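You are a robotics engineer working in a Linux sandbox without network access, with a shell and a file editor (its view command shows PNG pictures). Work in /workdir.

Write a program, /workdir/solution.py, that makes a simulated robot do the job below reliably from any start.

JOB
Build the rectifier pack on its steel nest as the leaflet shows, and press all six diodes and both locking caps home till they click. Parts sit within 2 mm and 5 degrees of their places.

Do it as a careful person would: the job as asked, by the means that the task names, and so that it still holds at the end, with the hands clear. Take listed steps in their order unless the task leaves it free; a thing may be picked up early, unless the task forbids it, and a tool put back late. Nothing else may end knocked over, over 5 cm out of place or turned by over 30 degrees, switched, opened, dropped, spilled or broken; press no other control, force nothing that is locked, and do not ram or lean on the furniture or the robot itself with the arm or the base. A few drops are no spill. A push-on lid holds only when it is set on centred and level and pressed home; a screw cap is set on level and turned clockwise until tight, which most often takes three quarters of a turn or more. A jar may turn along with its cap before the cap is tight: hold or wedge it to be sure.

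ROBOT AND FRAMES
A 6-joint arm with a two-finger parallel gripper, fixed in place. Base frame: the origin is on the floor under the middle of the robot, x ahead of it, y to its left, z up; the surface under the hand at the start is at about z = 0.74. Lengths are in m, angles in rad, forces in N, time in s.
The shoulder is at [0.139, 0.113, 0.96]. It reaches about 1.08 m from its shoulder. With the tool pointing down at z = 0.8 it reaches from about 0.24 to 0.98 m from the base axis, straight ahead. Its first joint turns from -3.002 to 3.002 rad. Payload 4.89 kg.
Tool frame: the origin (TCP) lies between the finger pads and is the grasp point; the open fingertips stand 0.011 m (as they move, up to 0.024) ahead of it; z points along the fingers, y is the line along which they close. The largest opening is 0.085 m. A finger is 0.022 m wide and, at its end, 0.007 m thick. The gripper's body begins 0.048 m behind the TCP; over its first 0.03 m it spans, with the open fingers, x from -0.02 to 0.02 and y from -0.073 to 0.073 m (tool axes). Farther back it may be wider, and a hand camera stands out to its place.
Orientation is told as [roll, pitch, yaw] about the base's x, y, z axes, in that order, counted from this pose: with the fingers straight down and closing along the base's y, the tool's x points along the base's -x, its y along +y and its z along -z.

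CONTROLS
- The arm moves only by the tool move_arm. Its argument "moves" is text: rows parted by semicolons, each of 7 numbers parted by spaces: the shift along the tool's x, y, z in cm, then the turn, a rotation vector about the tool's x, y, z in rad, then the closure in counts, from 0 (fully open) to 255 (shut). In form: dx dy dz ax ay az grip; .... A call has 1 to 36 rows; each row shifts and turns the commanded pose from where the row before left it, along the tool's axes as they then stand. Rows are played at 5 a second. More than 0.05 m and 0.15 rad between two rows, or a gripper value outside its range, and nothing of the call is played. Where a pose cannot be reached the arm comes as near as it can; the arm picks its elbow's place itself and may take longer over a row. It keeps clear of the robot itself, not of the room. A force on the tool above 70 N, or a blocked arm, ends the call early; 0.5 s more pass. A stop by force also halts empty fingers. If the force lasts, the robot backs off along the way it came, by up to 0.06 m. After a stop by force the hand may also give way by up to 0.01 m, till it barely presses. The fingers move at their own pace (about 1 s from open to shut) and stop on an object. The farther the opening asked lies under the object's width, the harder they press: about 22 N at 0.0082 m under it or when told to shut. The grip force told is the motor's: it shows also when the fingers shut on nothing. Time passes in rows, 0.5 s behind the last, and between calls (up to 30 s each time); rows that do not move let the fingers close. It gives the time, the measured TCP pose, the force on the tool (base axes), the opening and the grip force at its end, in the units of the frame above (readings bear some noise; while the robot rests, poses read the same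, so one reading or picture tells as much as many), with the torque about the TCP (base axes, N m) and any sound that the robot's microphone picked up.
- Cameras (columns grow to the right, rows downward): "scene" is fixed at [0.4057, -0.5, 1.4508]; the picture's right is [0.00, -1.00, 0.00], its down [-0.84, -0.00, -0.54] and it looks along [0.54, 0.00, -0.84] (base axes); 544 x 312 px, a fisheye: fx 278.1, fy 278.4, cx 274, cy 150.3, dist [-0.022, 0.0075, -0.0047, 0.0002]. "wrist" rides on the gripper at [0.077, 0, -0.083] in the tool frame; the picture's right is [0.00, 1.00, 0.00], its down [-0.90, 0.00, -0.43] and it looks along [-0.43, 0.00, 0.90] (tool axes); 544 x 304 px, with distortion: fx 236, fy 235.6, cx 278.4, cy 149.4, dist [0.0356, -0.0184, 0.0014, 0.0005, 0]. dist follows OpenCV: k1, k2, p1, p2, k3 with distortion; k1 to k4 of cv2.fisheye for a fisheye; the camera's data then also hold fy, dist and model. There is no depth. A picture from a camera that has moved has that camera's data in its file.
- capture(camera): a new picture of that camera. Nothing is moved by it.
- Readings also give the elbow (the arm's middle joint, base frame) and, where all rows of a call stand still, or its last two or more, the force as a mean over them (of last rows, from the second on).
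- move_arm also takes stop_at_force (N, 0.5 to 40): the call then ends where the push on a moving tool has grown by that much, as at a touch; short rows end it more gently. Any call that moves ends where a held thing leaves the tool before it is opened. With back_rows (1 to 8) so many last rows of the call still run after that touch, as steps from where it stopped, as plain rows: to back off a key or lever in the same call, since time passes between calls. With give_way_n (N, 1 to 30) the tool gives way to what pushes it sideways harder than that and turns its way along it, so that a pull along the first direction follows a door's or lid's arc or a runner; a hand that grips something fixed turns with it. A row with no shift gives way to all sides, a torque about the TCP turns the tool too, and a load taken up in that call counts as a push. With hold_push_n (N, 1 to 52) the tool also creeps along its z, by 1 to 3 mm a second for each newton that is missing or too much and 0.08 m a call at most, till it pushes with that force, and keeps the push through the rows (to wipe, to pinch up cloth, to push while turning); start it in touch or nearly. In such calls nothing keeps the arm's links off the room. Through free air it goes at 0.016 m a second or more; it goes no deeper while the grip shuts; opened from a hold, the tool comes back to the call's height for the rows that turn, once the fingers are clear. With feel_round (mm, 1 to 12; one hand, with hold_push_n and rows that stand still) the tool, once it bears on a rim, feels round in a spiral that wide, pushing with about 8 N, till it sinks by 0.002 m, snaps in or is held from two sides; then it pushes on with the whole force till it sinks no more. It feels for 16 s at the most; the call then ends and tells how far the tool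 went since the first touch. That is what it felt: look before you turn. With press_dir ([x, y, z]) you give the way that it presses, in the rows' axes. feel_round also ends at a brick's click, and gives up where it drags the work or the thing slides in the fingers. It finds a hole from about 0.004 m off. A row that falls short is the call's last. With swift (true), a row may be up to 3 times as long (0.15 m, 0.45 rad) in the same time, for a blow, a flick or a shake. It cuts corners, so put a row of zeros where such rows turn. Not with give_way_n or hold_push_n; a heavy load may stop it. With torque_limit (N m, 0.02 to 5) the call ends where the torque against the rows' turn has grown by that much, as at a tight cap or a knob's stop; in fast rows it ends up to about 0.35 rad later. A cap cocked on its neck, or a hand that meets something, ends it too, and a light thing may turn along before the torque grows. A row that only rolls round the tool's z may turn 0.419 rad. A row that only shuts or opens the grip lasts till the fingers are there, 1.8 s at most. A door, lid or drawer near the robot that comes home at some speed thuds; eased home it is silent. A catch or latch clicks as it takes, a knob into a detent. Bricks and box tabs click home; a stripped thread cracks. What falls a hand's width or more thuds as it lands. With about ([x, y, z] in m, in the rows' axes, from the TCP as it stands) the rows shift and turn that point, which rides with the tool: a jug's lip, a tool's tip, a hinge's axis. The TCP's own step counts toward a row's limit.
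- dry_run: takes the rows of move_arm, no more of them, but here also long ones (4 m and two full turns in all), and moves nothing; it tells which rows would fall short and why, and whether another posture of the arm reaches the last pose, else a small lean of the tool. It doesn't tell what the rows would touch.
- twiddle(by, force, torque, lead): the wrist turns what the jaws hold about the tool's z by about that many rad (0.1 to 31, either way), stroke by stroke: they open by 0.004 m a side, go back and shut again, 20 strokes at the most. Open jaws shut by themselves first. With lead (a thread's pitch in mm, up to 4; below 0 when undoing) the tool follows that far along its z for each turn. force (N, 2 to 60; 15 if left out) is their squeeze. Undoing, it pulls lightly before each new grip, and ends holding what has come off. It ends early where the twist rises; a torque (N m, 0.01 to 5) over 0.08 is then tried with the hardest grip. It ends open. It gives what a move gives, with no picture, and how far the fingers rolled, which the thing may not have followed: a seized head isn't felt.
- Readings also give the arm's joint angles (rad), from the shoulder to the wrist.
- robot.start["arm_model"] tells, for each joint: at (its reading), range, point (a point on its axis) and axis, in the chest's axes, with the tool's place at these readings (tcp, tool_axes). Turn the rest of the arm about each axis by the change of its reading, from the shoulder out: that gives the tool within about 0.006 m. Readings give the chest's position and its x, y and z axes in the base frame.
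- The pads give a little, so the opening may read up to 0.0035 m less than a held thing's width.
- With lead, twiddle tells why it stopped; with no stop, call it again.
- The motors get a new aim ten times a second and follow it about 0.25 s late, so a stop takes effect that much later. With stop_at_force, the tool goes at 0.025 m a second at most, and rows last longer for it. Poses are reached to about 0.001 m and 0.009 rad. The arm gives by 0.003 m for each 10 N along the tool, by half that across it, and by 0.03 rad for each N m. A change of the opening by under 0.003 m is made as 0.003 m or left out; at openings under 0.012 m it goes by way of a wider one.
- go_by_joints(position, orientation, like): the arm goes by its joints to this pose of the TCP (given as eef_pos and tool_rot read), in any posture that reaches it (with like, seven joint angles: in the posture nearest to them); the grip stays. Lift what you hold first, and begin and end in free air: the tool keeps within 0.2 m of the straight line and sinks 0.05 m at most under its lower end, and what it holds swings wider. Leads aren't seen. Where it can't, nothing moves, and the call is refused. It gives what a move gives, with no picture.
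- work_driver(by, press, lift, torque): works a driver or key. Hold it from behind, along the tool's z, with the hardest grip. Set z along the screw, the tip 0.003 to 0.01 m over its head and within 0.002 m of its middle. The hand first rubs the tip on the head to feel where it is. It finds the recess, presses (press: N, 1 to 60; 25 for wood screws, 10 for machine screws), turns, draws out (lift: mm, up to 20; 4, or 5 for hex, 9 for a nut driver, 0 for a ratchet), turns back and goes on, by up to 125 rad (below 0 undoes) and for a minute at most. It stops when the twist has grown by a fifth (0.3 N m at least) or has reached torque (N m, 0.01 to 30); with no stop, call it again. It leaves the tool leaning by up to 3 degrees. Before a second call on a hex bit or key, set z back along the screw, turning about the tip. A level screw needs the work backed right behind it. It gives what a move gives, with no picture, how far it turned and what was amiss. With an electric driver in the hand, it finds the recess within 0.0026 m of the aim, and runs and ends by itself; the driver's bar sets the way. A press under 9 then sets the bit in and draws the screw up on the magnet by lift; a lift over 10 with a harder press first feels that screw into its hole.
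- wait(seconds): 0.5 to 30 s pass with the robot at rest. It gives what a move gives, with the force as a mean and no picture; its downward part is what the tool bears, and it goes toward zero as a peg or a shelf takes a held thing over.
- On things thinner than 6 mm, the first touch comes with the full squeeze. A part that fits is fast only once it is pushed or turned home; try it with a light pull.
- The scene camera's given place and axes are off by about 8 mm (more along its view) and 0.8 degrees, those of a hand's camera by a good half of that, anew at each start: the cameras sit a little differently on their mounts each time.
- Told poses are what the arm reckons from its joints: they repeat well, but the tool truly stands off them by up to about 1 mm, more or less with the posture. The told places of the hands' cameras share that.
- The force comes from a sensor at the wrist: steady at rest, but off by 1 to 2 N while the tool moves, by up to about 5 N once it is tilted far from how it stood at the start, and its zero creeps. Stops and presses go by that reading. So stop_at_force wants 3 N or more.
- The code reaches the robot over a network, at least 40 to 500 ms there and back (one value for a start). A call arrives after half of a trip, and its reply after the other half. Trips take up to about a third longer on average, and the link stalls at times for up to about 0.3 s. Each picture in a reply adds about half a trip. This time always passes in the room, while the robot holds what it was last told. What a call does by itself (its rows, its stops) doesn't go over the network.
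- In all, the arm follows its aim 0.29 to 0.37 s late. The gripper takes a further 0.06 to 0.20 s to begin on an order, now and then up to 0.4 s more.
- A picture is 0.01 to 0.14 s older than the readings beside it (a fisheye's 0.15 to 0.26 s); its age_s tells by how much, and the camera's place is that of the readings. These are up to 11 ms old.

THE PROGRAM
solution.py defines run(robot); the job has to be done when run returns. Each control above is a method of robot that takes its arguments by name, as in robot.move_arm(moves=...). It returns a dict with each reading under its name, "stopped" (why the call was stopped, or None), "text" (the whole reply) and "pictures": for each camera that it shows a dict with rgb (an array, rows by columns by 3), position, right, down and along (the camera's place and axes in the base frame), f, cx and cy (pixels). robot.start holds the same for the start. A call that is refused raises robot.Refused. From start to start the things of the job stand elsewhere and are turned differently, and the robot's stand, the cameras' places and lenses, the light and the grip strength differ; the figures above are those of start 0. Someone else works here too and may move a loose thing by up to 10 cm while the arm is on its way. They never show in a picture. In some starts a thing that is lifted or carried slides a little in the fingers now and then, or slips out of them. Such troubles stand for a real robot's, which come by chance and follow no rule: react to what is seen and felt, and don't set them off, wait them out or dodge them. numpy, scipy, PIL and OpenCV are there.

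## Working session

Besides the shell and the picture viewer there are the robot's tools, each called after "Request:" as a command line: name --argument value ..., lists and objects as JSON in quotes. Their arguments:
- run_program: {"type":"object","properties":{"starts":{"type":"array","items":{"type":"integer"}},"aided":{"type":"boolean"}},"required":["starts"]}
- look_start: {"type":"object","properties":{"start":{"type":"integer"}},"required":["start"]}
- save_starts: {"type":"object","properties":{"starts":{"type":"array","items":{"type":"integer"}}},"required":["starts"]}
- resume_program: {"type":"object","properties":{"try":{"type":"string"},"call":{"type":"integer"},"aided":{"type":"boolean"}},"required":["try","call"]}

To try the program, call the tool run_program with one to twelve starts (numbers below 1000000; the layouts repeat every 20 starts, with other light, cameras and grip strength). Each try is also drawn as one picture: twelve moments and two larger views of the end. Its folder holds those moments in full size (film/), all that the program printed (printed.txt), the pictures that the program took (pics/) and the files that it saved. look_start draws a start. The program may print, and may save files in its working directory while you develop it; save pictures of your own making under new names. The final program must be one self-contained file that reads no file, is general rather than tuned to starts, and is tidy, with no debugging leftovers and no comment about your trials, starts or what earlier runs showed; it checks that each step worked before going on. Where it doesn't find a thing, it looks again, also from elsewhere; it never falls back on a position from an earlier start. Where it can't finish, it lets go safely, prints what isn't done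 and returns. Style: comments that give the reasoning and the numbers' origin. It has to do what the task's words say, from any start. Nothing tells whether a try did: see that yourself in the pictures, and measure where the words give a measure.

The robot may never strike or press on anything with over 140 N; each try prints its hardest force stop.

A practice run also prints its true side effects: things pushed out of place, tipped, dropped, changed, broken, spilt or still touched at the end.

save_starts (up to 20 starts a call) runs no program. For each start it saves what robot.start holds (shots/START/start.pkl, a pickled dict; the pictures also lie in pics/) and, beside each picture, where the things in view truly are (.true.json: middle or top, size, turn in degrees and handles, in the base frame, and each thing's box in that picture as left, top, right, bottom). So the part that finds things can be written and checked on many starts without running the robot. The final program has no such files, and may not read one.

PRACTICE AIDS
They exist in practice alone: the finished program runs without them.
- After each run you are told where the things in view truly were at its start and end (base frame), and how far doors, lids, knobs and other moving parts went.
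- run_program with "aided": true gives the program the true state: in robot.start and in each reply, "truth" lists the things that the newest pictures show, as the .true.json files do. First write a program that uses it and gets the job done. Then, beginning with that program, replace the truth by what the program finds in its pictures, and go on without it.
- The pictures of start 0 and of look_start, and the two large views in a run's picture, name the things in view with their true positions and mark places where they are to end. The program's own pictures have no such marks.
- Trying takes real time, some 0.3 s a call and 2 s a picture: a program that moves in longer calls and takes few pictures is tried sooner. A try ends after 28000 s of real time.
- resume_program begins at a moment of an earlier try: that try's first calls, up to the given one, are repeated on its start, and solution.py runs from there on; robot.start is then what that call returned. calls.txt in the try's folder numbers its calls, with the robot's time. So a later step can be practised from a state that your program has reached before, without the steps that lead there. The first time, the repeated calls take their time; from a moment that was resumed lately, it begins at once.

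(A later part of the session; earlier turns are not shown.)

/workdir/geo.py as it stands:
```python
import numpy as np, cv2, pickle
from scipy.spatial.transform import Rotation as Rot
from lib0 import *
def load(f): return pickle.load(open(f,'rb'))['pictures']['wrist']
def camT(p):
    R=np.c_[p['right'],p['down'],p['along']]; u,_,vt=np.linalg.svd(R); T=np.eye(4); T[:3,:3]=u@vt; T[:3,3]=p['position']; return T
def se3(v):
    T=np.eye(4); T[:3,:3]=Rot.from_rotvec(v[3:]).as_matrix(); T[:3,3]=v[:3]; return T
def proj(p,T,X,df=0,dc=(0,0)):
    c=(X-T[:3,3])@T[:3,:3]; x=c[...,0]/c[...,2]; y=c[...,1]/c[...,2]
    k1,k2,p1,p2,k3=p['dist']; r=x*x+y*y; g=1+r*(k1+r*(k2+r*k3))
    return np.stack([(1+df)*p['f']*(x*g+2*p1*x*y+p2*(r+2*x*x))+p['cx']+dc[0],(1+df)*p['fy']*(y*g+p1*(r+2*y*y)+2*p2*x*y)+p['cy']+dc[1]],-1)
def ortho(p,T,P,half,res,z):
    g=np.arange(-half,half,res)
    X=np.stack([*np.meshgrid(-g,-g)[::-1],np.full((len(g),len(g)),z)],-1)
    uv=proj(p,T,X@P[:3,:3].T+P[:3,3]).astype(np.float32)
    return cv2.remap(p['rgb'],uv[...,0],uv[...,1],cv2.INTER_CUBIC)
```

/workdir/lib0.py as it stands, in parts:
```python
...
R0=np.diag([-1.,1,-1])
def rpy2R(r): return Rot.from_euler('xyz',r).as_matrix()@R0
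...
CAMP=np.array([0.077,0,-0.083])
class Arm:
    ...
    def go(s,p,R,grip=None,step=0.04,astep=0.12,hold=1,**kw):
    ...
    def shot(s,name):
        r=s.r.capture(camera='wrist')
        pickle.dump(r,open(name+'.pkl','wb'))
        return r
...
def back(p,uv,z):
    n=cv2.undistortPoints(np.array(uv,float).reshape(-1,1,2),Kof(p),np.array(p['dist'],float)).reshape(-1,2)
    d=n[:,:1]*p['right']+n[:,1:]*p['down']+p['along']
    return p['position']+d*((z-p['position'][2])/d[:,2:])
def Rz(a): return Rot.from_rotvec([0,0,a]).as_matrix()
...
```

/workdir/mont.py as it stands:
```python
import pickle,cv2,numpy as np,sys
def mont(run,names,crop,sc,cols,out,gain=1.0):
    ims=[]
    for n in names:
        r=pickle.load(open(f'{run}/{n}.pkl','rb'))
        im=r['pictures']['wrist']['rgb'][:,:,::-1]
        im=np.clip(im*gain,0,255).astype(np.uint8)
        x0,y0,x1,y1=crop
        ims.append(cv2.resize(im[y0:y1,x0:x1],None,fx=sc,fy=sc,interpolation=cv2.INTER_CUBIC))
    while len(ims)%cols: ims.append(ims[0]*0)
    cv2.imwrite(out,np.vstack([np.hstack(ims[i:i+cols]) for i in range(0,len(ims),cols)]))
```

```bash
cd /workdir; python3 - <<'E'
from geo import *
import re,glob,json
L=[l for l in open('runs/004_start8/printed.txt') if l.startswith('go')]
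P=[]
for l in L:
    m=re.findall(r'\[([^\]]*)\]',l); P.append((np.array(eval(m[1])),np.array(eval(m[2]))))
for n in ('nest','large','frame','small','black'):
  for k in range(6):
    p=load(f'runs/004_start8/{n}{k}.pkl'); T=camT(p)
    i=np.argmin([np.linalg.norm(q+rpy2R(r)@CAMP-T[:3,3])+0.1*np.linalg.norm(rpy2R(r)[:,1]-T[:3,0]) for q,r in P])
    R=rpy2R(P[i][1]); print(n,k,np.round(R.T@(T[:3,3]-P[i][0])*1000,1),np.round(Rot.from_matrix(R.T@T[:3,:3]).as_rotvec(),4),p['age_s'])
E
```

```text
nest 0 [ 78.1   1.3 -83.4] [-0.3498 -0.3491  1.5399] 0.017
nest 1 [ 77.5   1.6 -83.9] [-0.3492 -0.3488  1.5422] 0.028
nest 2 [ 75.6   1.2 -83.5] [-0.3494 -0.3493  1.5416] 0.015
nest 3 [ 76.    0.8 -84.5] [-0.3479 -0.3491  1.543 ] 0.033
nest 4 [ 78.3  -0.8 -84.2] [-0.349  -0.346   1.5422] 0.033
nest 5 [ 78.7  -0.8 -83. ] [-0.3491 -0.3487  1.5402] 0.021
large 0 [ 78.1   1.4 -83.6] [-0.3507 -0.3489  1.5413] 0.025
large 1 [ 77.8   1.4 -83.6] [-0.3494 -0.3478  1.5417] 0.023
large 2 [ 75.4   0.9 -83.4] [-0.3482 -0.3496  1.542 ] 0.02
large 3 [ 76.4   0.8 -84.2] [-0.3503 -0.3501  1.5414] 0.041
large 4 [ 75.1  -0.8 -83.5] [-0.3477 -0.3486  1.5423] 0.042
large 5 [ 78.1  -0.9 -84. ] [-0.3484 -0.3465  1.5427] 0.034
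frame 0 [ 78.2   1.5 -83.2] [-0.3494 -0.3496  1.5405] 0.04
frame 1 [ 77.6   1.1 -83.7] [-0.3498 -0.3482  1.542 ] 0.031
frame 2 [ 75.5   1.3 -83.6] [-0.3479 -0.35    1.5425] 0.024
frame 3 [ 76.2   1.  -84.3] [-0.3489 -0.35    1.5414] 0.022
frame 4 [ 75.3  -0.8 -83.3] [-0.3487 -0.3496  1.5424] 0.029
frame 5 [ 78.1  -0.9 -83.8] [-0.3488 -0.3473  1.5405] 0.025
small 0 [ 78.1   1.6 -83.2] [-0.3505 -0.3494  1.5409] 0.024
small 1 [ 77.6   1.3 -84.1] [-0.3498 -0.3489  1.5424] 0.032
small 2 [ 75.1   1.2 -83.7] [-0.3501 -0.3481  1.5415] 0.015
small 3 [ 76.    1.  -84.1] [-0.3491 -0.3507  1.5419] 0.026
small 4 [ 75.5  -1.1 -83.5] [-0.3496 -0.3487  1.541 ] 0.03
small 5 [ 78.3  -0.8 -84. ] [-0.3498 -0.3479  1.5419] 0.032
black 0 [ 78.    1.3 -83.5] [-0.3511 -0.349   1.5413] 0.018
black 1 [ 77.6   1.3 -83.9] [-0.3511 -0.3488  1.5409] 0.036
black 2 [ 75.7   0.8 -83.6] [-0.3494 -0.3508  1.5417] 0.046
black 3 [ 75.9   1.1 -84.2] [-0.3471 -0.3505  1.5414] 0.024
black 4 [ 75.5  -0.6 -83.5] [-0.3491 -0.3485  1.5419] 0.021
black 5 [ 78.   -0.5 -83.9] [-0.3491 -0.3482  1.5426] 0.043
```

```bash
cd /workdir; python3 - <<'E'
from geo import *
import re,glob,json
L=[l for l in open('runs/004_start8/printed.txt') if l.startswith('go')]
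P=[]
for l in L:
    m=re.findall(r'\[([^\]]*)\]',l); P.append((np.array(eval(m[1])),np.array(eval(m[2]))))
A=[];b=[];RR=[]
for f in sorted(glob.glob('runs/004_start8/*.pkl')):
    p=load(f); T=camT(p)
    i=np.argmin([np.linalg.norm(q+rpy2R(r)@CAMP-T[:3,3])+0.1*np.linalg.norm(rpy2R(r)[:,1]-T[:3,0]) for q,r in P])
    R=rpy2R(P[i][1]); RR.append(R.T@T[:3,:3])
    A.append(np.c_[T[:3,:3],np.eye(3)]); b.append(T[:3,3]-P[i][0])
Rm=Rot.from_matrix(RR).mean(); print(Rm.as_matrix().round(4), np.std((Rm.inv()*Rot.from_matrix(RR)).as_rotvec(),0))
A=np.vstack(A);b=np.hstack(b);x=np.linalg.lstsq(A,b,rcond=None)[0]
print(Rm.as_matrix()@x[:3]*1000,x[3:]*1000,np.std((A@x-b).reshape(-1,3),0)*1000)
E
```

```text
[[ 8.000e-04 -9.026e-01 -4.305e-01]
 [ 1.000e+00  6.000e-04  5.000e-04]
 [-2.000e-04 -4.305e-01  9.026e-01]] [0.00097407 0.00100997 0.00068135]
[ 7.69159886e+01 -1.72642214e-02 -8.28762894e+01] [-0.82249594  1.4542432   0.88205439] [0.15209104 0.13742721 0.16778574]
```

```bash
cd /workdir; python3 - <<'E'
from geo import *
r='runs/004_start8/'
# rough dimensions from points read off the zoomed pictures
def px(pts,x0,y0,ox,oy,sc): return (np.array(pts,float)-[ox,oy]+0.5)/sc-0.5+[x0,y0]
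def show(name,p,pts,z,h1,h2):
    a,b=back(p,h1,z)[0],back(p,h2,z)[0]
    return a,b
def circ(P):
    A=np.c_[2*P[:,:2],np.ones(len(P))]; x=np.linalg.lstsq(A,(P[:,:2]**2).sum(1),rcond=None)[0]; return x[:2],np.sqrt(x[2]+x[:2]@x[:2])
def rep(p,f,z,inner,holes,others):
    c,ri=circ(back(p,f(inner),z)); H=back(p,f(holes),z)[:,:2]; d=H[1]-H[0]; a=np.arctan2(d[1],d[0])-np.pi/2
    print('centre',c,'yaw',np.degrees(a),a,'ri',ri*1000,'hole dist',np.linalg.norm(d)*1000)
    for n,(pts,dz) in dict(holes=(holes,0),**others).items():
        q=back(p,f(pts),z+dz)[:,:2]-c; print('  ',n,[(round(float(np.hypot(*v))*1000,1),round(float((np.degrees(np.arctan2(v[1],v[0])-a)+180)%360-180),1)) for v in q])
p=load(r+'large0.pkl'); f=lambda q:px(q,158,50,0,0,3)
rep(p,f,0.745,[(278,150),(264,208),(378,321),(490,210),(488,182)],[(148,192),(599,262)],dict(pock=([(180,304),(344,422),(536,358)],0),post=([(214,145),(552,196)],0.023),corner=([(278,150),(488,182)],0),outer=([(102,190),(340,481),(657,260)],0),
 fin=([(127,64),(116,91),(105,116),(97,142),(93,230),(100,274),(153,379),(170,398),(188,417),(208,435),(229,450),(253,461),(277,470),(394,490),(421,487),(446,483),(472,476),(496,467),(519,455),(540,440),(623,353),(642,312),(665,226),(666,200),(665,174),(661,148)],0.008),finin=([(187,361),(289,434),(518,411)],0.008)))
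p=load(r+'small0.pkl'); f=lambda q:px(q,188,65,0,0,3)
rep(p,f,0.745,[(187,156),(250,163),(298,240),(260,313),(173,320)],[(203,73),(172,403)],dict(pock=([(298,138),(345,252),(278,355)],0),corner=([(187,156),(173,320),(158,48),(124,421)],0),outer=([(411,240)],0),
 fin=([(259,44),(272,47),(283,51),(388,141),(396,156),(401,171),(405,186),(391,333),(383,346),(375,359),(365,370),(246,440),(235,442),(223,443)],0.009),finin=([(245,120),(322,183),(328,208),(323,293),(308,319),(225,362)],0.009)))
p=load(r+'frame0.pkl'); f=lambda q:px(q,188,65,0,510,3)
rep(p,f,0.748,[(155,760),(180,820),(252,851),(351,755),(326,686)],[(124,790),(366,684)],dict(corner=([(155,760),(326,686),(95,762),(367,646)],0),outer=([(255,913)],0),tab=([(196,926),(358,901),(434,751)],-0.002)))
p=load(r+'nest0.pkl'); f=lambda q:px(q,100,20,0,0,2)
print(back(p,f([(66,82),(589,85),(64,437),(591,439),(93,113),(561,115),(163,215),(492,214)]),0.752)); print(back(p,f([(150,211),(500,211)]),0.762))
E
```

```text
centre [0.63321309 0.17595889] yaw -8.604610789262122 -0.15017878912525195 ri 26.541086467651954 hole dist 106.33102940554625
   holes [(53.4, -84.9), (53.3, 84.9)]
   pock [(51.2, -54.9), (50.8, 0.1), (51.2, 55.3)]
   post [(34.6, -97.1), (34.6, 97.6)]
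   corner [(26.7, -111.3), (26.6, 111.6)]
   outer [(64.1, -84.7), (64.5, 1.2), (66.3, 88.1)]
   fin [(63.3, -110.1), (62.9, -104.2), (63.3, -98.7), (63.5, -93.3), (63.3, -75.6), (63.5, -66.7), (63.4, -43.0), (63.3, -37.8), (63.6, -32.6), (63.9, -27.2), (64.1, -22.1), (63.7, -16.9), (63.5, -11.8), (64.0, 12.0), (63.9, 17.4), (64.1, 22.5), (64.3, 27.8), (64.3, 32.9), (64.2, 38.0), (63.9, 43.1), (63.8, 67.2), (63.4, 76.2), (63.8, 94.1), (63.8, 99.3), (63.9, 104.5), (63.8, 109.7)]
   finin [(55.1, -41.4), (55.1, -12.1), (55.8, 42.7)]
centre [ 0.66340909 -0.00674645] yaw -94.99648396225926 -1.6580014229594127 ri 18.654308733341963 hole dist 70.46123273755009
   holes [(35.7, -82.2), (35.4, 82.2)]
   pock [(28.8, -125.1), (28.8, -179.4), (28.3, 126.0)]
   corner [(18.7, -69.4), (18.6, 70.3), (42.4, -69.6), (42.4, 69.9)]
   outer [(42.7, -174.4)]
   fin [(40.6, -99.7), (40.7, -103.4), (40.8, -106.7), (41.3, -146.0), (41.4, -150.7), (41.3, -155.1), (41.1, -159.4), (41.3, 158.6), (41.2, 154.3), (41.3, 150.1), (41.0, 146.0), (40.7, 106.6), (40.8, 103.5), (40.7, 100.1)]
   finin [(25.2, -102.5), (25.8, -148.4), (25.2, -159.9), (25.6, 160.9), (25.8, 147.4), (24.7, 104.1)]
centre [0.80845372 0.19954367] yaw 18.53063475614187 0.32342058897917214 ri 26.30532246541837 hole dist 70.42280480369105
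   holes [(35.7, -97.5), (35.3, 97.6)]
   corner [(26.2, -109.4), (26.4, 108.7), (42.1, -110.3), (41.7, 109.4)]
   outer [(42.8, -23.0)]
   tab [(49.2, -41.9), (49.0, 11.6), (48.8, 66.9)]
[[ 0.73569686 -0.05451731  0.752     ]
 [ 0.7361144   0.11898951  0.752     ]
 [ 0.85315138 -0.05514807  0.752     ]
 [ 0.85435889  0.1196689   0.752     ]
 [ 0.74585989 -0.04579527  0.752     ]
 [ 0.74606963  0.10978756  0.752     ]
 [ 0.77963526 -0.02301276  0.752     ]
 [ 0.77918314  0.08695415  0.752     ]]
[[ 0.77929915 -0.02300681  0.762     ]
 [ 0.77917324  0.08653487  0.762     ]]
```

```bash
cd /workdir; cat > edges.py <<'E'
import numpy as np, cv2
from geo import *
MM=1e-3
UP=np.array([0,0,1.])
def pol(r,a,z=0.):
    a=np.asarray(a,float); return np.stack(np.broadcast_arrays(r*np.cos(a),r*np.sin(a),z),-1)
def mids(a,b,n): return a+(b-a)*(np.arange(n)+0.5)/n
class Shape:
    def __init__(s): s.E=[]; s.sil=[]; s.boxes=[]; s.cyls=[]
    def add(s,X,D,N1,N2): s.E.append(np.hstack(np.broadcast_arrays(X,D,N1,N2)))
    def line(s,a,b,n1,n2,n):
        a,b=np.array(a,float),np.array(b,float); t=mids(0,1,n)[:,None]
        s.add(a+(b-a)*t,(b-a)/np.linalg.norm(b-a),np.array(n1,float),np.array(n2,float))
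    def arc(s,c,r,z,a0,a1,n,f1,f2):
        a=mids(a0,a1,n); s.add(c+pol(r,a,z),pol(1,a+np.pi/2),pol(f1[0],a,f1[1]),pol(f2[0],a,f2[1]))
    def sector(s,r0,r1,half,h):
        for r,sg,n in((r0,-1,50),(r1,1,90)):
            s.arc(0,r,h,-half,half,n,(0,1),(sg,0)); s.arc(0,r,0,-half,half,n//2,(sg,0),(sg,0))
        for sg in(-1,1):
            N=pol(1,sg*(half+np.pi/2))
            s.line(pol(r0,sg*half,h),pol(r1,sg*half,h),UP,N,14); s.line(pol(r0,sg*half),pol(r1,sg*half),N,N,7)
    def hole(s,c,r,z,n=16): s.arc(c,r,z,0,2*np.pi,n,(0,1),(0,1))
    def turned(s,c,prof,n=16,rings=None,per=4):
        prof=np.array(prof,float); d=np.diff(prof,axis=0); N=np.c_[d[:,1],-d[:,0]]/np.linalg.norm(d,axis=1)[:,None]
        for i in range(len(prof)):
            if prof[i,0]>1e-3 and (rings is None or i in rings): s.arc(c,prof[i,0],prof[i,1],0,2*np.pi,n,N[max(i-1,0)],N[min(i,len(N)-1)])
        for i in range(len(d)):
            if d[i,1]>2.5e-3:
                for t in mids(0,1,per): s.sil.append([*(c+UP*(prof[i,1]+t*d[i,1])),prof[i,0]+t*d[i,0],d[i,0]/d[i,1]])
                s.cyls.append([c[0],c[1],c[2]+prof[i,1],c[2]+prof[i+1,1],min(prof[i,0],prof[i+1,0])])
    def fin(s,a,r0,r1,t,z0,z1,edges=False):
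        s.boxes.append([*pol((r0+r1)/2,a,(z0+z1)/2),a,(r1-r0)/2,t/2,(z1-z0)/2])
        if edges:
            for sg in(-1,1):
                o=pol(sg,a+np.pi/2); s.line(pol(r0,a,z1)+o*t/2,pol(r1,a,z1)+o*t/2,UP,o,2)
            s.line(pol(r1,a,z1)+o*t/2,pol(r1,a,z1)-o*t/2,UP,UP,1); s.line(pol(r0,a,z1)+o*t/2,pol(r0,a,z1)-o*t/2,UP,UP,1)
    def samples(s,eye):
        E=np.vstack(s.E); X,D=E[:,:3],E[:,3:6]; v=eye-X; v/=np.linalg.norm(v,axis=1)[:,None]
        ok=np.maximum((v*E[:,6:9]).sum(1),(v*E[:,9:]).sum(1))>0.15
        if s.sil:
            S=np.array(s.sil); e=eye-S[:,:3]; rho=np.hypot(e[:,0],e[:,1]); a=np.arctan2(e[:,1],e[:,0]); q=(S[:,3]+S[:,4]*e[:,2])/rho
            for sg in(-1,1):
                b=a+sg*np.arccos(np.clip(q,-1,1)); X=np.vstack([X,S[:,:3]+pol(S[:,3],b)]); D=np.vstack([D,pol(S[:,4],b,1.)]); ok=np.r_[ok,(abs(q)<0.9)&(rho>0.25*abs(e[:,2]))]
        return X,D,ok
    def hides(s,X,eye,grow=0.):
        v=eye-X; v/=np.linalg.norm(v,axis=1)[:,None]; X=X+v*6e-4; out=np.zeros(len(X),bool)
        for b in s.boxes:
            R=Rz(b[3]); o=(X-b[:3])@R; d=v@R+1e-12; h=np.array(b[4:])+grow
            t1,t2=(-h-o)/d,(h-o)/d; out|=np.maximum(np.minimum(t1,t2).max(1),0)<np.maximum(t1,t2).min(1)
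        for x,y,z0,z1,r in s.cyls:
            t1,t2=(z0-X[:,2])/v[:,2],(z1-X[:,2])/v[:,2]; lo,hi=np.maximum(np.minimum(t1,t2),0),np.maximum(t1,t2)
            o=X[:,:2]-[x,y]; t=np.clip(-(o*v[:,:2]).sum(1)/((v[:,:2]**2).sum(1)+1e-12),lo,hi)
            out|=(hi>lo)&(np.linalg.norm(o+v[:,:2]*t[:,None],axis=1)<r-3e-4)
        return out
def prep(p):
    p['sm']=cv2.GaussianBlur(p['rgb'].astype(np.float32),(0,0),0.6)
def search(p,uv,n,R):
    s=np.arange(-R-0.5,R+0.51,0.25); t=np.c_[-n[:,1],n[:,0]]; pr=0
    for k in(-0.8,0,0.8):
        q=((uv+k*t)[:,None]+s[None,:,None]*n[:,None]).astype(np.float32); pr=pr+cv2.remap(p['sm'],q[...,0],q[...,1],cv2.INTER_CUBIC)
    g=np.linalg.norm(pr[:,4:]-pr[:,:-4],axis=2)/3; s=s[2:-2]
    pk=(g[:,1:-1]>=g[:,2:])&(g[:,1:-1]>g[:,:-2])
    sc=np.where(pk,g[:,1:-1]*np.exp(-0.5*(s[1:-1]/(0.6*R))**2),0); i=sc.argmax(1)+1; j=np.arange(len(g))
    a,b,c=g[j,i-1],g[j,i],g[j,i+1]
    return s[i]+0.125*(a-c)/np.minimum(a-2*b+c,-1e-6),np.where(sc.max(1)>0,b,0)
def fingermask(uv):
    u,v=uv.T; return (v>172)&(abs(u-278)>62)
E
cat > ba.py <<'E'
from edges import *
import sys
D=np.radians
def large(q):
    s=Shape(); h=q['h']; s.sector(q['r0'],q['r1'],q['half']*D(1000),h)
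    for sg in(-1,1):
        s.hole(pol(q['hr'],sg*q['ha']*D(1000)),q['hd']/2,h)
        c=pol(q['pr'],sg*q['pa']*D(1000)); s.turned(c,[(q['pd']/2,h),(q['pd']/2,q['pz1']),(q['pt']/2,q['pz']),(0,q['pz'])],rings=[2],per=8)
    for k in(-1,0,1): s.hole(pol(q['kr'],k*q['ka']*D(1000)),q['kd']/2,h,24)
    for a in [12+5.2*i for i in range(7)]+[67,76,94,99.3,104.6,110]:
        for sg in(-1,1): s.fin(D(sg*a),q['f0'],q['f1'],q['ft'],h,q['fz'],a<50)
    return s
def small(q):
    s=Shape(); h=q['h']; s.sector(q['r0'],q['r1'],q['half']*D(1000),h)
    for sg in(-1,1): s.hole(pol(q['hr'],sg*q['ha']*D(1000)),q['hd']/2,h)
    for k in(-1,0,1): s.hole(pol(q['kr'],k*q['ka']*D(1000)),q['kd']/2,h,24)
    for a in [21,25.3,29.7,34,73.3,76.6,80]:
        for sg in(-1,1): s.fin(D(sg*a),q['f0'],q['f1'],q['ft'],h,q['fz'],a<50)
    return s
def frame(q):
    s=Shape(); h=q['h']; s.sector(q['r0'],q['r1'],q['half']*D(1000),h)
    for sg in(-1,1): s.hole(pol(q['hr'],sg*q['ha']*D(1000)),q['hd']/2,h)
    for k in(-1,0,1): s.fin((q['ta']+k*0.055)*D(1000),0.0435,q['t1'],q['tw'],q['tz']-0.001,q['tz'],True)
    return s
def nest(q):
    s=Shape(); h=q['h']; x0,x1,y=q['x0'],q['x1'],q['y']; c=0.004
    for z in (0,1):
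      for a,b,N in(((x0,-y+c),(x0,y-c),(-1,0,0)),((x1,-y+c),(x1,y-c),(1,0,0)),((x0+c,y),(x1-c,y),(0,1,0)),((x0+c,-y),(x1-c,-y),(0,-1,0))):
        N=np.array(N,float)
        if z: s.line((*a,h-q['ch']),(*b,h-q['ch']),(N+UP)/1.414,N,40); s.line((*a,h)-N*q['ch'],(*b,h)-N*q['ch'],UP,UP,20)
        else: s.line((*a,0),(*b,0),N,N,20)
    for sg in(-1,1): s.turned(np.array([0,sg*q['py'],0]),[(q['pd']/2,h),(q['pd']/2,q['pz1']),(q['pt']/2,q['pz']),(0,q['pz'])],rings=[2])
    return s
def diode(q):
    s=Shape(); r=q['d']/2; b=q['b']/2; c=q['c']
    s.turned(np.zeros(3),[(0,0),(r-c,0),(r,c),(r,q['h1']),(b,q['h1']),(b,q['h2']),(0.0006,q['h2']),(0.0006,q['h3']),(0,q['h3'])],n=32,rings=[1,3,5],per=5); return s
def cap(q):
    s=Shape(); r=q['d']/2; c=q['c']
    s.turned(np.zeros(3),[(r,0),(r,q['h']-c),(r-c,q['h']),(0,q['h'])],n=32,rings=[0,1],per=6); return s
M=dict(large=(large,dict(h=5,r0=27,r1=65,half=112,hr=54,ha=85,hd=6.5,pr=35,pa=97.5,pd=6,pz1=26,pt=4,pz=28,kr=51.5,ka=55,kd=13,f0=56,f1=64,ft=1.5,fz=13),(0.6332,0.176,-0.150)),
 small=(small,dict(h=5,r0=19,r1=43,half=110,hr=35.5,ha=97.5,hd=6.5,kr=28.7,ka=55,kd=13,f0=25,f1=41.5,ft=1.2,fz=14),(0.6634,-0.0067,-1.658+np.pi)),
 frame=(frame,dict(h=8,r0=26.5,r1=43,half=110,hr=35.5,ha=97.5,hd=6.5,ta=12,t1=49,tw=3.5,tz=6),(0.8085,0.1995,0.3234)),
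 nest=(nest,dict(h=12,x0=-43,x1=74,y=87,ch=1,py=54.5,pd=6,pz1=19,pt=3,pz=23),(0.7793,0.032,0.0)),
 black=(diode,dict(d=12.8,b=11.8,c=0.7,h1=7.5,h2=13.5,h3=19),(0.641,0.0565,np.pi/2)),
 cap=(cap,dict(d=14,c=1,h=12),(0.669,-0.091,0)))
run='runs/004_start8/'
names=list(M); x={('cam',i):0. for i in range(6)}; x['f',0]=0.; x['c',0]=0.; x['c',1]=0.
views=[]
for n in names:
    for k,v in M[n][1].items(): x[n,k]=v*MM
    for k,v in zip(('X','Y','A'),M[n][2]): x[n,k]=v
    x[n,'Z']=0.74
    for k in range(6 if n=='nest' else 7):
        p=load(run+f'{n}{k}.pkl'); prep(p); views.append((n,k,p,camT(p)))
        for i in range(6): x[n,k,i]=0.
x0=dict(x)
def setup(x,v):
    n,k,p,T=v
    sh=M[n][0]({a:x[n,a] for a in M[n][1]})
    P=se3([x[n,'X'],x[n,'Y'],x[n,'Z'],0,0,x[n,'A']])
    if n=='black': P=P@se3([0,0,0.0064,0,np.pi/2,0])
    C=np.linalg.inv(P)@T@se3([x['cam',i]+x[n,k,i] for i in range(6)])
    X,Dd,ok=sh.samples(C[:3,3]); f=lambda Y:proj(p,C,Y,x['f',0],(x['c',0]*1000,x['c',1]*1000))
    return sh,C,X,Dd,ok,f
def stage(R,use,free,viewsig,its=2):
  for it in range(its):
    keys=[k for k in x if free(k)]; ix={k:i for i,k in enumerate(keys)}
    H=np.zeros((len(keys),)*2); g=np.zeros(len(keys)); allr=[]
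    for v in views:
        n,k,p,T=v
        if n not in use: continue
        sh,C,X,Dd,ok,f=setup(x,v); uv=f(X); t=f(X+Dd*1e-4)-uv; t/=np.linalg.norm(t,axis=1)[:,None]; N=np.c_[-t[:,1],t[:,0]]
        ok=ok&~sh.hides(X,C[:3,3],3e-4)&~fingermask(uv)&(uv>5).all(1)&(uv<[539,299]).all(1)
        o,st=search(p,uv,N,R); w=ok*np.clip(st/25,0,1)/(1+(o/(0.25*R))**2)
        ks=[a for a in keys if a[0] in('cam','f','c') or (a[0]==n and (len(a)==2 or a[1]==k))]
        J=[]
        for a in ks:
            y=dict(x); y[a]+=1e-6; _,_,X2,_,_,f2=setup(y,v); J.append(((f2(X2)-uv)*N).sum(1)/1e-6)
        J=np.array(J).T; ii=[ix[a] for a in ks]; H[np.ix_(ii,ii)]+=J.T@(J*w[:,None])/0.25; g[ii]+=J.T@(w*o)/0.25; allr+=list(o[ok&(st>8)])
    for a,i in ix.items():
        sg=0.01 if len(a)==2 else viewsig*(1 if a[2]<3 else 4)
        if a[0] in M and a[1] in M[a[0]][1]: sg=0.001
        if a[1]=='A': sg=1 if a[0]!='cap' else 1e-4
        H[i,i]+=1/sg**2; g[i]+=(x0[a]-x[a])/sg**2
    d=np.linalg.solve(H,g)
    for a,i in ix.items(): x[a]+=d[i]
  print('R',R,'mad',np.median(np.abs(allr)),'cam',np.round([x['cam',i]*1000 for i in range(6)],2),round(x['f',0],4),x['c',0]*1000,x['c',1]*1000)
pose=lambda k:k[0]=='cam' or k[1] in('X','Y','A')
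big=['large','small','frame','nest']
stage(6,big,pose,0,3); stage(4,names,lambda k:pose(k) or k[1]=='Z',0,3)
stage(2.5,names,lambda k:k[0] not in('f','c') and len(k)==2,0,3)
stage(2,names,lambda k:k[0] not in('f','c'),2e-4,3)
stage(1.5,names,lambda k:k[0] not in('f','c'),2e-4,2)
def rep():
  for n in names: print(n,{k[1]:round(float(x[k])*1000,2) for k in x if k[0]==n and len(k)==2})
  print('view sd',np.std([[x[n,k,i] for i in range(6)] for n,k,_,_ in views if n in big],0)*1000)
rep()
ims=[]
for v in views:
    if (v[0],v[1]) in(('large',1),('small',1),('nest',1),('frame',1)):
        sh,C,X,Dd,ok,f=setup(x,v); ok&=~sh.hides(X,C[:3,3],3e-4); im=cv2.resize(v[2]['rgb'][50:250,158:398,::-1],None,fx=3,fy=3,interpolation=cv2.INTER_CUBIC)
        for u in (f(X)[ok]-[158,50]+0.5)*3-0.5: cv2.circle(im,tuple(np.round(u*16).astype(int)),16,(0,0,255),-1,cv2.LINE_AA,4)
        ims.append(im)
cv2.imwrite('v/a.png',np.vstack([np.hstack(ims[:2]),np.hstack(ims[2:])]))
pickle.dump(x,open('ba8.pkl','wb'))
stage(1.5,names,lambda k:True,2e-4,3); rep()
E
time python3 ba.py
```

```text
R 6 mad 0.7203853093087673 cam [-1.14 -0.38 -0.77 -7.05  5.44 -7.24] 0.0 0.0 0.0
R 4 mad 0.4380266144871712 cam [-1.13  1.91 -2.98  4.11  5.15 -3.52] 0.0 0.0 0.0
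R 2.5 mad 0.18603109940886497 cam [-1.11  1.93 -4.78  3.93  4.89 -3.39] 0.0 0.0 0.0
R 2 mad 0.11522480845451355 cam [-0.93  1.73 -4.57  2.81  3.65 -2.99] 0.0 0.0 0.0
R 1.5 mad 0.1071878969669342 cam [-0.91  1.78 -4.45  3.13  3.53 -2.85] 0.0 0.0 0.0
large {'h': 5.78, 'r0': 26.9, 'r1': 65.18, 'half': 112.23, 'hr': 54.23, 'ha': 85.11, 'hd': 6.38, 'pr': 36.17, 'pa': 98.11, 'pd': 5.78, 'pz1': 26.0, 'pt': 2.87, 'pz': 28.4, 'kr': 52.12, 'ka': 55.12, 'kd': 12.99, 'f0': 57.09, 'f1': 64.85, 'ft': 1.76, 'fz': 14.14, 'X': 634.11, 'Y': 175.42, 'A': -146.64, 'Z': 740.9}
small {'h': 5.83, 'r0': 18.95, 'r1': 43.19, 'half': 111.1, 'hr': 36.17, 'ha': 98.0, 'hd': 6.67, 'kr': 29.11, 'ka': 54.99, 'kd': 13.03, 'f0': 25.85, 'f1': 41.81, 'ft': 1.31, 'fz': 13.91, 'X': 664.6, 'Y': -7.3, 'A': 1487.53, 'Z': 740.87}
frame {'h': 7.88, 'r0': 27.01, 'r1': 43.2, 'half': 111.05, 'hr': 36.19, 'ha': 97.98, 'hd': 6.65, 'ta': 12.0, 't1': 49.46, 'tw': 4.04, 'tz': 7.22, 'X': 809.69, 'Y': 198.98, 'A': 328.28, 'Z': 740.71}
nest {'h': 10.48, 'x0': -43.09, 'x1': 74.18, 'y': 87.84, 'ch': -0.03, 'py': 54.26, 'pd': 6.07, 'pz1': 18.62, 'pt': 2.97, 'pz': 23.05, 'X': 780.72, 'Y': 31.73, 'A': 0.25, 'Z': 745.36}
black {'d': 12.54, 'b': 10.77, 'c': 1.3, 'h1': 6.96, 'h2': 13.1, 'h3': 19.0, 'X': 639.53, 'Y': 58.66, 'A': 1571.72, 'Z': 740.11}
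cap {'d': 14.03, 'c': 1.73, 'h': 11.27, 'X': 667.91, 'Y': -89.74, 'A': -0.0, 'Z': 741.71}
view sd [0.0924994  0.05848502 0.15146665 0.2296352  0.23182954 0.24336946]
R 1.5 mad 0.10561316460371017 cam [-1.06  1.78 -4.24  3.76  2.53 -3.31] -0.0013 -0.48951642012695423 -0.14781111801913863
large {'h': 5.79, 'r0': 26.9, 'r1': 65.17, 'half': 112.24, 'hr': 54.22, 'ha': 85.12, 'hd': 6.38, 'pr': 36.16, 'pa': 98.1, 'pd': 5.79, 'pz1': 26.0, 'pt': 2.85, 'pz': 28.38, 'kr': 52.12, 'ka': 55.12, 'kd': 13.0, 'f0': 57.39, 'f1': 64.84, 'ft': 1.78, 'fz': 14.12, 'X': 634.11, 'Y': 175.41, 'A': -146.0, 'Z': 740.91}
small {'h': 5.84, 'r0': 18.95, 'r1': 43.19, 'half': 111.09, 'hr': 36.17, 'ha': 97.99, 'hd': 6.67, 'kr': 29.12, 'ka': 54.98, 'kd': 13.03, 'f0': 26.07, 'f1': 41.96, 'ft': 1.44, 'fz': 13.49, 'X': 664.61, 'Y': -7.3, 'A': 1488.27, 'Z': 740.86}
frame {'h': 7.89, 'r0': 27.0, 'r1': 43.19, 'half': 111.05, 'hr': 36.18, 'ha': 97.98, 'hd': 6.65, 'ta': 12.01, 't1': 49.45, 'tw': 4.04, 'tz': 7.21, 'X': 809.7, 'Y': 198.98, 'A': 328.94, 'Z': 740.72}
nest {'h': 10.5, 'x0': -43.1, 'x1': 74.18, 'y': 87.86, 'ch': -0.02, 'py': 54.28, 'pd': 6.16, 'pz1': 18.66, 'pt': 2.98, 'pz': 23.03, 'X': 780.74, 'Y': 31.74, 'A': 0.88, 'Z': 745.33}
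black {'d': 12.59, 'b': 10.83, 'c': 1.32, 'h1': 6.89, 'h2': 13.04, 'h3': 19.0, 'X': 639.54, 'Y': 58.73, 'A': 1574.44, 'Z': 740.08}
cap {'d': 14.03, 'c': 1.73, 'h': 11.27, 'X': 667.92, 'Y': -89.74, 'A': -0.0, 'Z': 741.72}
view sd [0.09428058 0.06160224 0.16075729 0.23256978 0.23909021 0.21225349]
real	0m37.743s
user	0m42.192s
sys	0m0.361s
```

```bash
cd /workdir; sed -i "s/dict(h=12,x0=-43,x1=74,y=87,ch=1,py=54.5,pd=6,pz1=19,pt=3,pz=23)/dict(h=16,x0=-43,x1=74,y=87.5,ch=1.5,py=54,pd=6,pz1=24,pt=3,pz=28)/; s/dict(h=5,r0=27/dict(h=6,r0=27/; s/dict(h=5,r0=19/dict(h=6,r0=19/; s/pz1=26,pt=4/pz1=25,pt=3/; s/^stage(1.5,names,lambda k:True.*//" ba.py; python3 ba.py | tail -8; python3 - <<'E'
from mont import *
r='runs/004_start8'
ims=[]
import cv2,pickle,numpy as np
def crop(n,x,y,h=22,sc=7):
    im=pickle.load(open(f'{r}/{n}.pkl','rb'))['pictures']['wrist']['rgb'][:,:,::-1]
    return cv2.resize(im[y-h:y+h,x-h:x+h],None,fx=sc,fy=sc,interpolation=cv2.INTER_CUBIC)
cv2.imwrite('v/b.png',np.vstack([np.hstack([crop('nest1',175,142),crop('nest1',352,142),crop('nest1',412,75),crop('large2',328,110)]),np.hstack([crop('large2',269,87),crop('large4',326,104),crop('small1',288,110),crop('large2',310,200)])]))
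E
```

```text
R 1.5 mad 0.10674909502267838 cam [-0.91  1.76 -4.53  3.03  3.45 -3.35] 0.0 0.0 0.0
large {'h': 5.8, 'r0': 26.92, 'r1': 65.23, 'half': 112.22, 'hr': 54.27, 'ha': 85.1, 'hd': 6.38, 'pr': 36.2, 'pa': 98.09, 'pd': 5.78, 'pz1': 25.0, 'pt': 2.86, 'pz': 28.42, 'kr': 52.16, 'ka': 55.11, 'kd': 12.99, 'f0': 55.75, 'f1': 64.89, 'ft': 1.72, 'fz': 14.19, 'X': 634.08, 'Y': 175.42, 'A': -146.13, 'Z': 740.86}
small {'h': 5.86, 'r0': 18.96, 'r1': 43.23, 'half': 111.1, 'hr': 36.2, 'ha': 98.0, 'hd': 6.68, 'kr': 29.14, 'ka': 54.99, 'kd': 13.04, 'f0': 26.33, 'f1': 42.11, 'ft': 1.43, 'fz': 13.29, 'X': 664.6, 'Y': -7.32, 'A': 1488.22, 'Z': 740.81}
frame {'h': 7.89, 'r0': 27.02, 'r1': 43.22, 'half': 111.05, 'hr': 36.2, 'ha': 97.98, 'hd': 6.65, 'ta': 12.01, 't1': 49.48, 'tw': 4.03, 'tz': 7.23, 'X': 809.69, 'Y': 198.97, 'A': 328.72, 'Z': 740.73}
nest {'h': 15.71, 'x0': -42.97, 'x1': 74.0, 'y': 87.6, 'ch': -0.02, 'py': 54.13, 'pd': 6.14, 'pz1': 23.91, 'pt': 2.97, 'pz': 28.15, 'X': 780.67, 'Y': 31.58, 'A': 0.95, 'Z': 740.57}
black {'d': 12.55, 'b': 10.78, 'c': 1.31, 'h1': 6.94, 'h2': 13.09, 'h3': 19.0, 'X': 639.53, 'Y': 58.67, 'A': 1571.82, 'Z': 740.1}
cap {'d': 14.04, 'c': 1.73, 'h': 11.27, 'X': 667.91, 'Y': -89.74, 'A': -0.0, 'Z': 741.7}
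view sd [0.081768   0.06376503 0.09778983 0.2674824  0.23113141 0.25769882]
```

View /workdir/v/b.png

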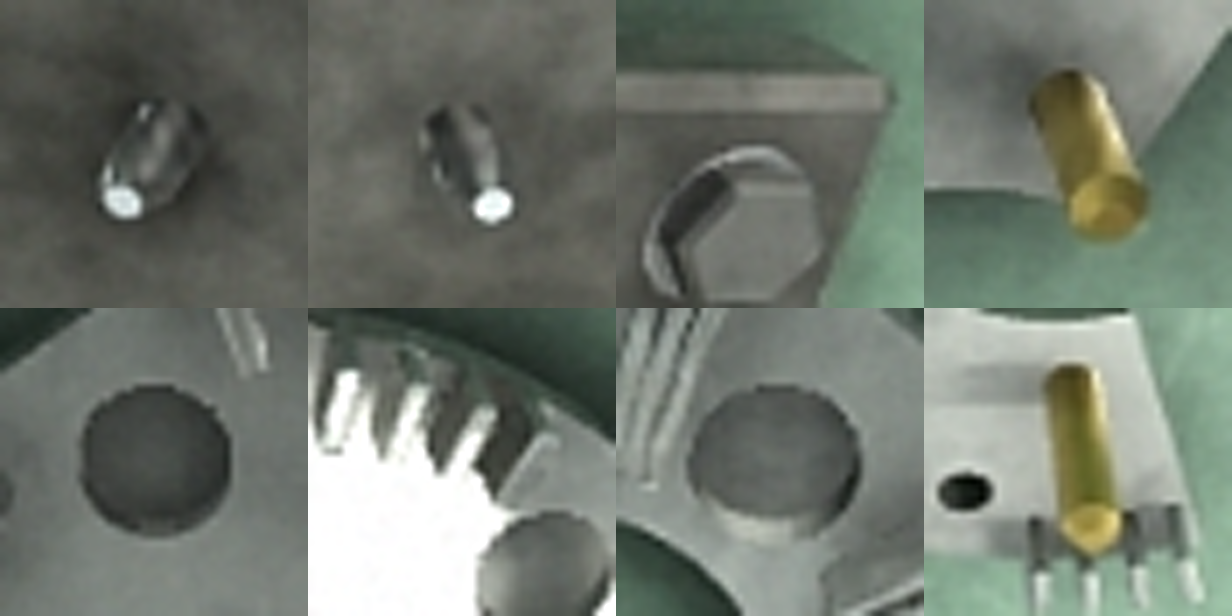

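```bash
cd /workdir; cat lib0.py > solution.py; cat >> solution.py <<'E'
def run(robot):
    a=Arm(robot)
    def mv(rows,tag='',**kw):
        a.last=robot.move_arm(moves=rows,**kw); r=a.last
        print(tag,r['clock'],r['eef_pos'],r['tool_rot'],r['wrist_force'],r['finger_gap'],r['finger_force'],r['stopped'])
        return r
    a.go([0.62,-0.15,0.83],R0)
    mv('0 0 0 0 0 0 0','zero'); mv('0 0 0 0 0 0 0','zero')
    for d in (0.02,0.02,0.02,0.02,0.02,-0.02,-0.02,-0.02,-0.02,-0.02,0.1,-0.1): mv(f'{d} 0 0 0 0 0 0',f'x{d}')
    for d in (0.02,0.02,0.02,0.02,0.02,-0.02,-0.02,-0.02,-0.02,-0.02,0.1,-0.1): mv(f'0 {d} 0 0 0 0 0',f'y{d}')
    for d in (0.03,0.03,0.03,-0.03,-0.03,-0.03): mv(f'0 0 {d} 0 0 0 0',f'z{d}')
    for d in (0.003,0.003,0.003,-0.003,-0.003,-0.003): mv(f'0 0 0 0 0 {d} 0',f'rz{d}')
    for g in (0,60,120,160,190,215,235,255):
        mv(f'0 0 0 0 0 0 {g}',f'g{g}'); a.grip=g; a.shot(f'g{g}')
    for g in (255,215,160,60):
        a.go([0.62,-0.15,0.772],R0,grip=g,hold=5)
        r=mv(';'.join([f'0 0 0.2 0 0 0 {g}']*10),f'touch{g}',stop_at_force=4); mv(f'0 0 0 0 0 0 {g};0 0 0 0 0 0 {g}','rest')
        if g==255: print(r['text'])
        a.go([0.62,-0.15,0.772],R0)
    a.go([0.62,-0.1,0.85],R0,grip=255); a.go([0.80,0.03,0.85],R0); a.go([0.8,0.03,0.79],R0); a.shot('n0')
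    mv(';'.join([f'0 0 0.1 0 0 0 255']*20),f'touchnest',stop_at_force=4); mv('0 0 0 0 0 0 255;0 0 0 0 0 0 255','rest'); a.shot('n1')
    for k in range(5): mv('0 0 0.1 0 0 0 255;0 0 0 0 0 0 255;0 0 0 0 0 0 255','push')
    a.go([0.8,0.03,0.85],R0,grip=0)
    print(robot.dry_run(moves='0 0 0 0 0 1.5 0; 0 0 0 0 1.1 0 0'))
    print(robot.dry_run(moves='-50 0 0 0 0 0 0'))
E
```

```text
(no output)
```

Request:
run_program --starts '[8]'

```text
start 8: the program ran to its end; ended at 102 s after 86 calls; force stops 0; side effects: none; picture: runs/005_start8/film.png
truly, at the start (base frame, m): large heat sink middle [0.655, 0.171, 0.754], turned -98.0 degrees; lead frame middle [0.826, 0.204, 0.744], turned -71.0 degrees; small heat sink middle [0.667, 0.005, 0.747], turned -5.0 degrees; black diode middle [0.887, -0.118, 0.746], turned -139.0 degrees; black diode middle [0.864, -0.282, 0.746], turned 142.0 degrees; black diode middle [0.641, 0.066, 0.746], turned 90.0 degrees; red diode middle [0.777, -0.225, 0.746], turned 173.0 degrees; red diode middle [0.91, -0.017, 0.746], turned -29.0 degrees; red diode middle [0.849, -0.08, 0.746], turned -148.0 degrees; locking cap middle [0.669, -0.091, 0.746], turned -162.0 degrees; locking cap middle [0.612, -0.252, 0.746], turned -87.0 degrees
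truly, at the end (base frame, m): large heat sink middle [0.655, 0.171, 0.754], turned -98.0 degrees; lead frame middle [0.826, 0.204, 0.744], turned -71.0 degrees; small heat sink middle [0.667, 0.005, 0.747], turned -5.0 degrees; black diode middle [0.887, -0.118, 0.746], turned -139.0 degrees; black diode middle [0.864, -0.282, 0.746], turned 142.0 degrees; black diode middle [0.641, 0.066, 0.746], turned 90.0 degrees; red diode middle [0.777, -0.225, 0.746], turned 173.0 degrees; red diode middle [0.91, -0.017, 0.746], turned -29.0 degrees; red diode middle [0.849, -0.08, 0.746], turned -148.0 degrees; locking cap middle [0.669, -0.091, 0.746], turned -162.0 degrees; locking cap middle [0.612, -0.252, 0.746], turned -87.0 degrees; rectifier leaflet middle [1.04, -0.008, 0.873], turned -91.0 degrees; bearing carton middle [0.802, 0.355, 0.748], turned -85.0 degrees; regulator carton middle [0.687, 0.355, 0.75], turned -4.0 degrees; brush carton middle [0.897, 0.44, 0.748], turned -98.0 degrees; brown mailer right inner wall middle [0.733, 0.462, 0.741], turned to 0.0 degrees (shut 90.0, open 0.0)
truly, parts that move: brown mailer right inner wall turns from 90 (shut) to 0 (open) degrees: 0 at the start, 0 to 0 on the way, 0 at the end

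go [ 0.62  -0.15   0.772] -> [0.6198, -0.1505, 0.7722] [0.0, 0.0, 0.0] None []
touch160 72.1 [0.6199, -0.1505, 0.7631] [0.0, 0.0, 0.0] [-0.2, 0.2, 0.5] 0.0319 0.1 stopped in row 7: the force on the tool changed by as much as was asked; the commanded pose now lies on the row's line, as far along as the tool got
rest 73.4 [0.6199, -0.1504, 0.7631] [0.0, 0.0, 0.0] [-0.4, 0.3, 0.1] 0.0319 0.2 None
go [ 0.62  -0.15   0.772] -> [0.6197, -0.1492, 0.772] [0.0, 0.0, 0.0] None []
go [ 0.62  -0.15   0.772] -> [0.6206, -0.1503, 0.7721] [0.0, 0.0, 0.0] None []
touch60 79.8 [0.6211, -0.1502, 0.7575] [0.0, 0.0, 0.0] [0.1, -0.1, 0.8] 0.0648 0.1 stopped in row 10: the force on the tool changed by as much as was asked; the commanded pose now lies on the row's line, as far along as the tool got
rest 81.1 [0.6211, -0.1502, 0.7575] [0.0, 0.0, 0.0] [-0.2, -0.1, 0.6] 0.0648 0.1 None
go [ 0.62  -0.15   0.772] -> [0.6197, -0.1503, 0.7718] [0.0, 0.0, 0.0] None []
go [ 0.62 -0.1   0.85] -> [0.6194, -0.0994, 0.8502] [-0.002, -0.004, 0.0] None []
go [0.8  0.03 0.85] -> [0.8002, 0.0298, 0.85] [0.003, 0.004, -0.002] None []
go [0.8  0.03 0.79] -> [0.8002, 0.0298, 0.7895] [0.005, 0.004, -0.002] None []
touchnest 91.5 [0.8003, 0.0298, 0.7798] [0.005, 0.002, -0.002] [0.3, 0.6, 0.7] 0.0 31.3 stopped in row 14: the force on the tool changed by as much as was asked; the commanded pose now lies on the row's line, as far along as the tool got
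rest 92.7 [0.8003, 0.0298, 0.7798] [0.005, 0.002, -0.002] [0.1, 0.5, 0.1] 0.0 31.0 None
push 94.4 [0.8003, 0.0298, 0.7798] [0.003, 0.002, -0.002] [-0.1, 0.6, 2.6] 0.0 30.7 None
push 95.8 [0.8003, 0.0298, 0.7798] [0.003, 0.002, -0.002] [-1.1, 0.5, 4.3] 0.0 31.1 None
push 97.2 [0.8003, 0.0298, 0.7798] [0.003, 0.002, -0.002] [-1.4, 0.6, 6.7] 0.0 31.3 None
push 98.7 [0.8003, 0.0298, 0.7798] [0.003, 0.002, -0.002] [-2.0, 0.8, 8.6] 0.0 30.7 None
push 100.1 [0.8003, 0.0298, 0.7798] [0.003, 0.002, -0.002] [-2.8, 0.7, 10.7] 0.0 30.7 None
go [0.8  0.03 0.85] -> [0.7996, 0.0303, 0.8449] [-0.005, -0.003, 0.004] None []
{'stopped': None, 'text': 'every row is in reach', 'every row is in reach': '', 'pictures': {}}
{'stopped': None, 'text': 'would fall short: row 1 (row 1: joint 3 at its end (1 is at the shoulder); short by 0.322 m and 0.0 rad; no clear posture reaches the last pose from here)', 'would fall short': 'row 1 (row 1: joint 3 at its end (1 is at the shoulder); short by 0.322 m and 0.0 rad; no clear posture reaches the last pose from here)', 'pictures': {}}
```

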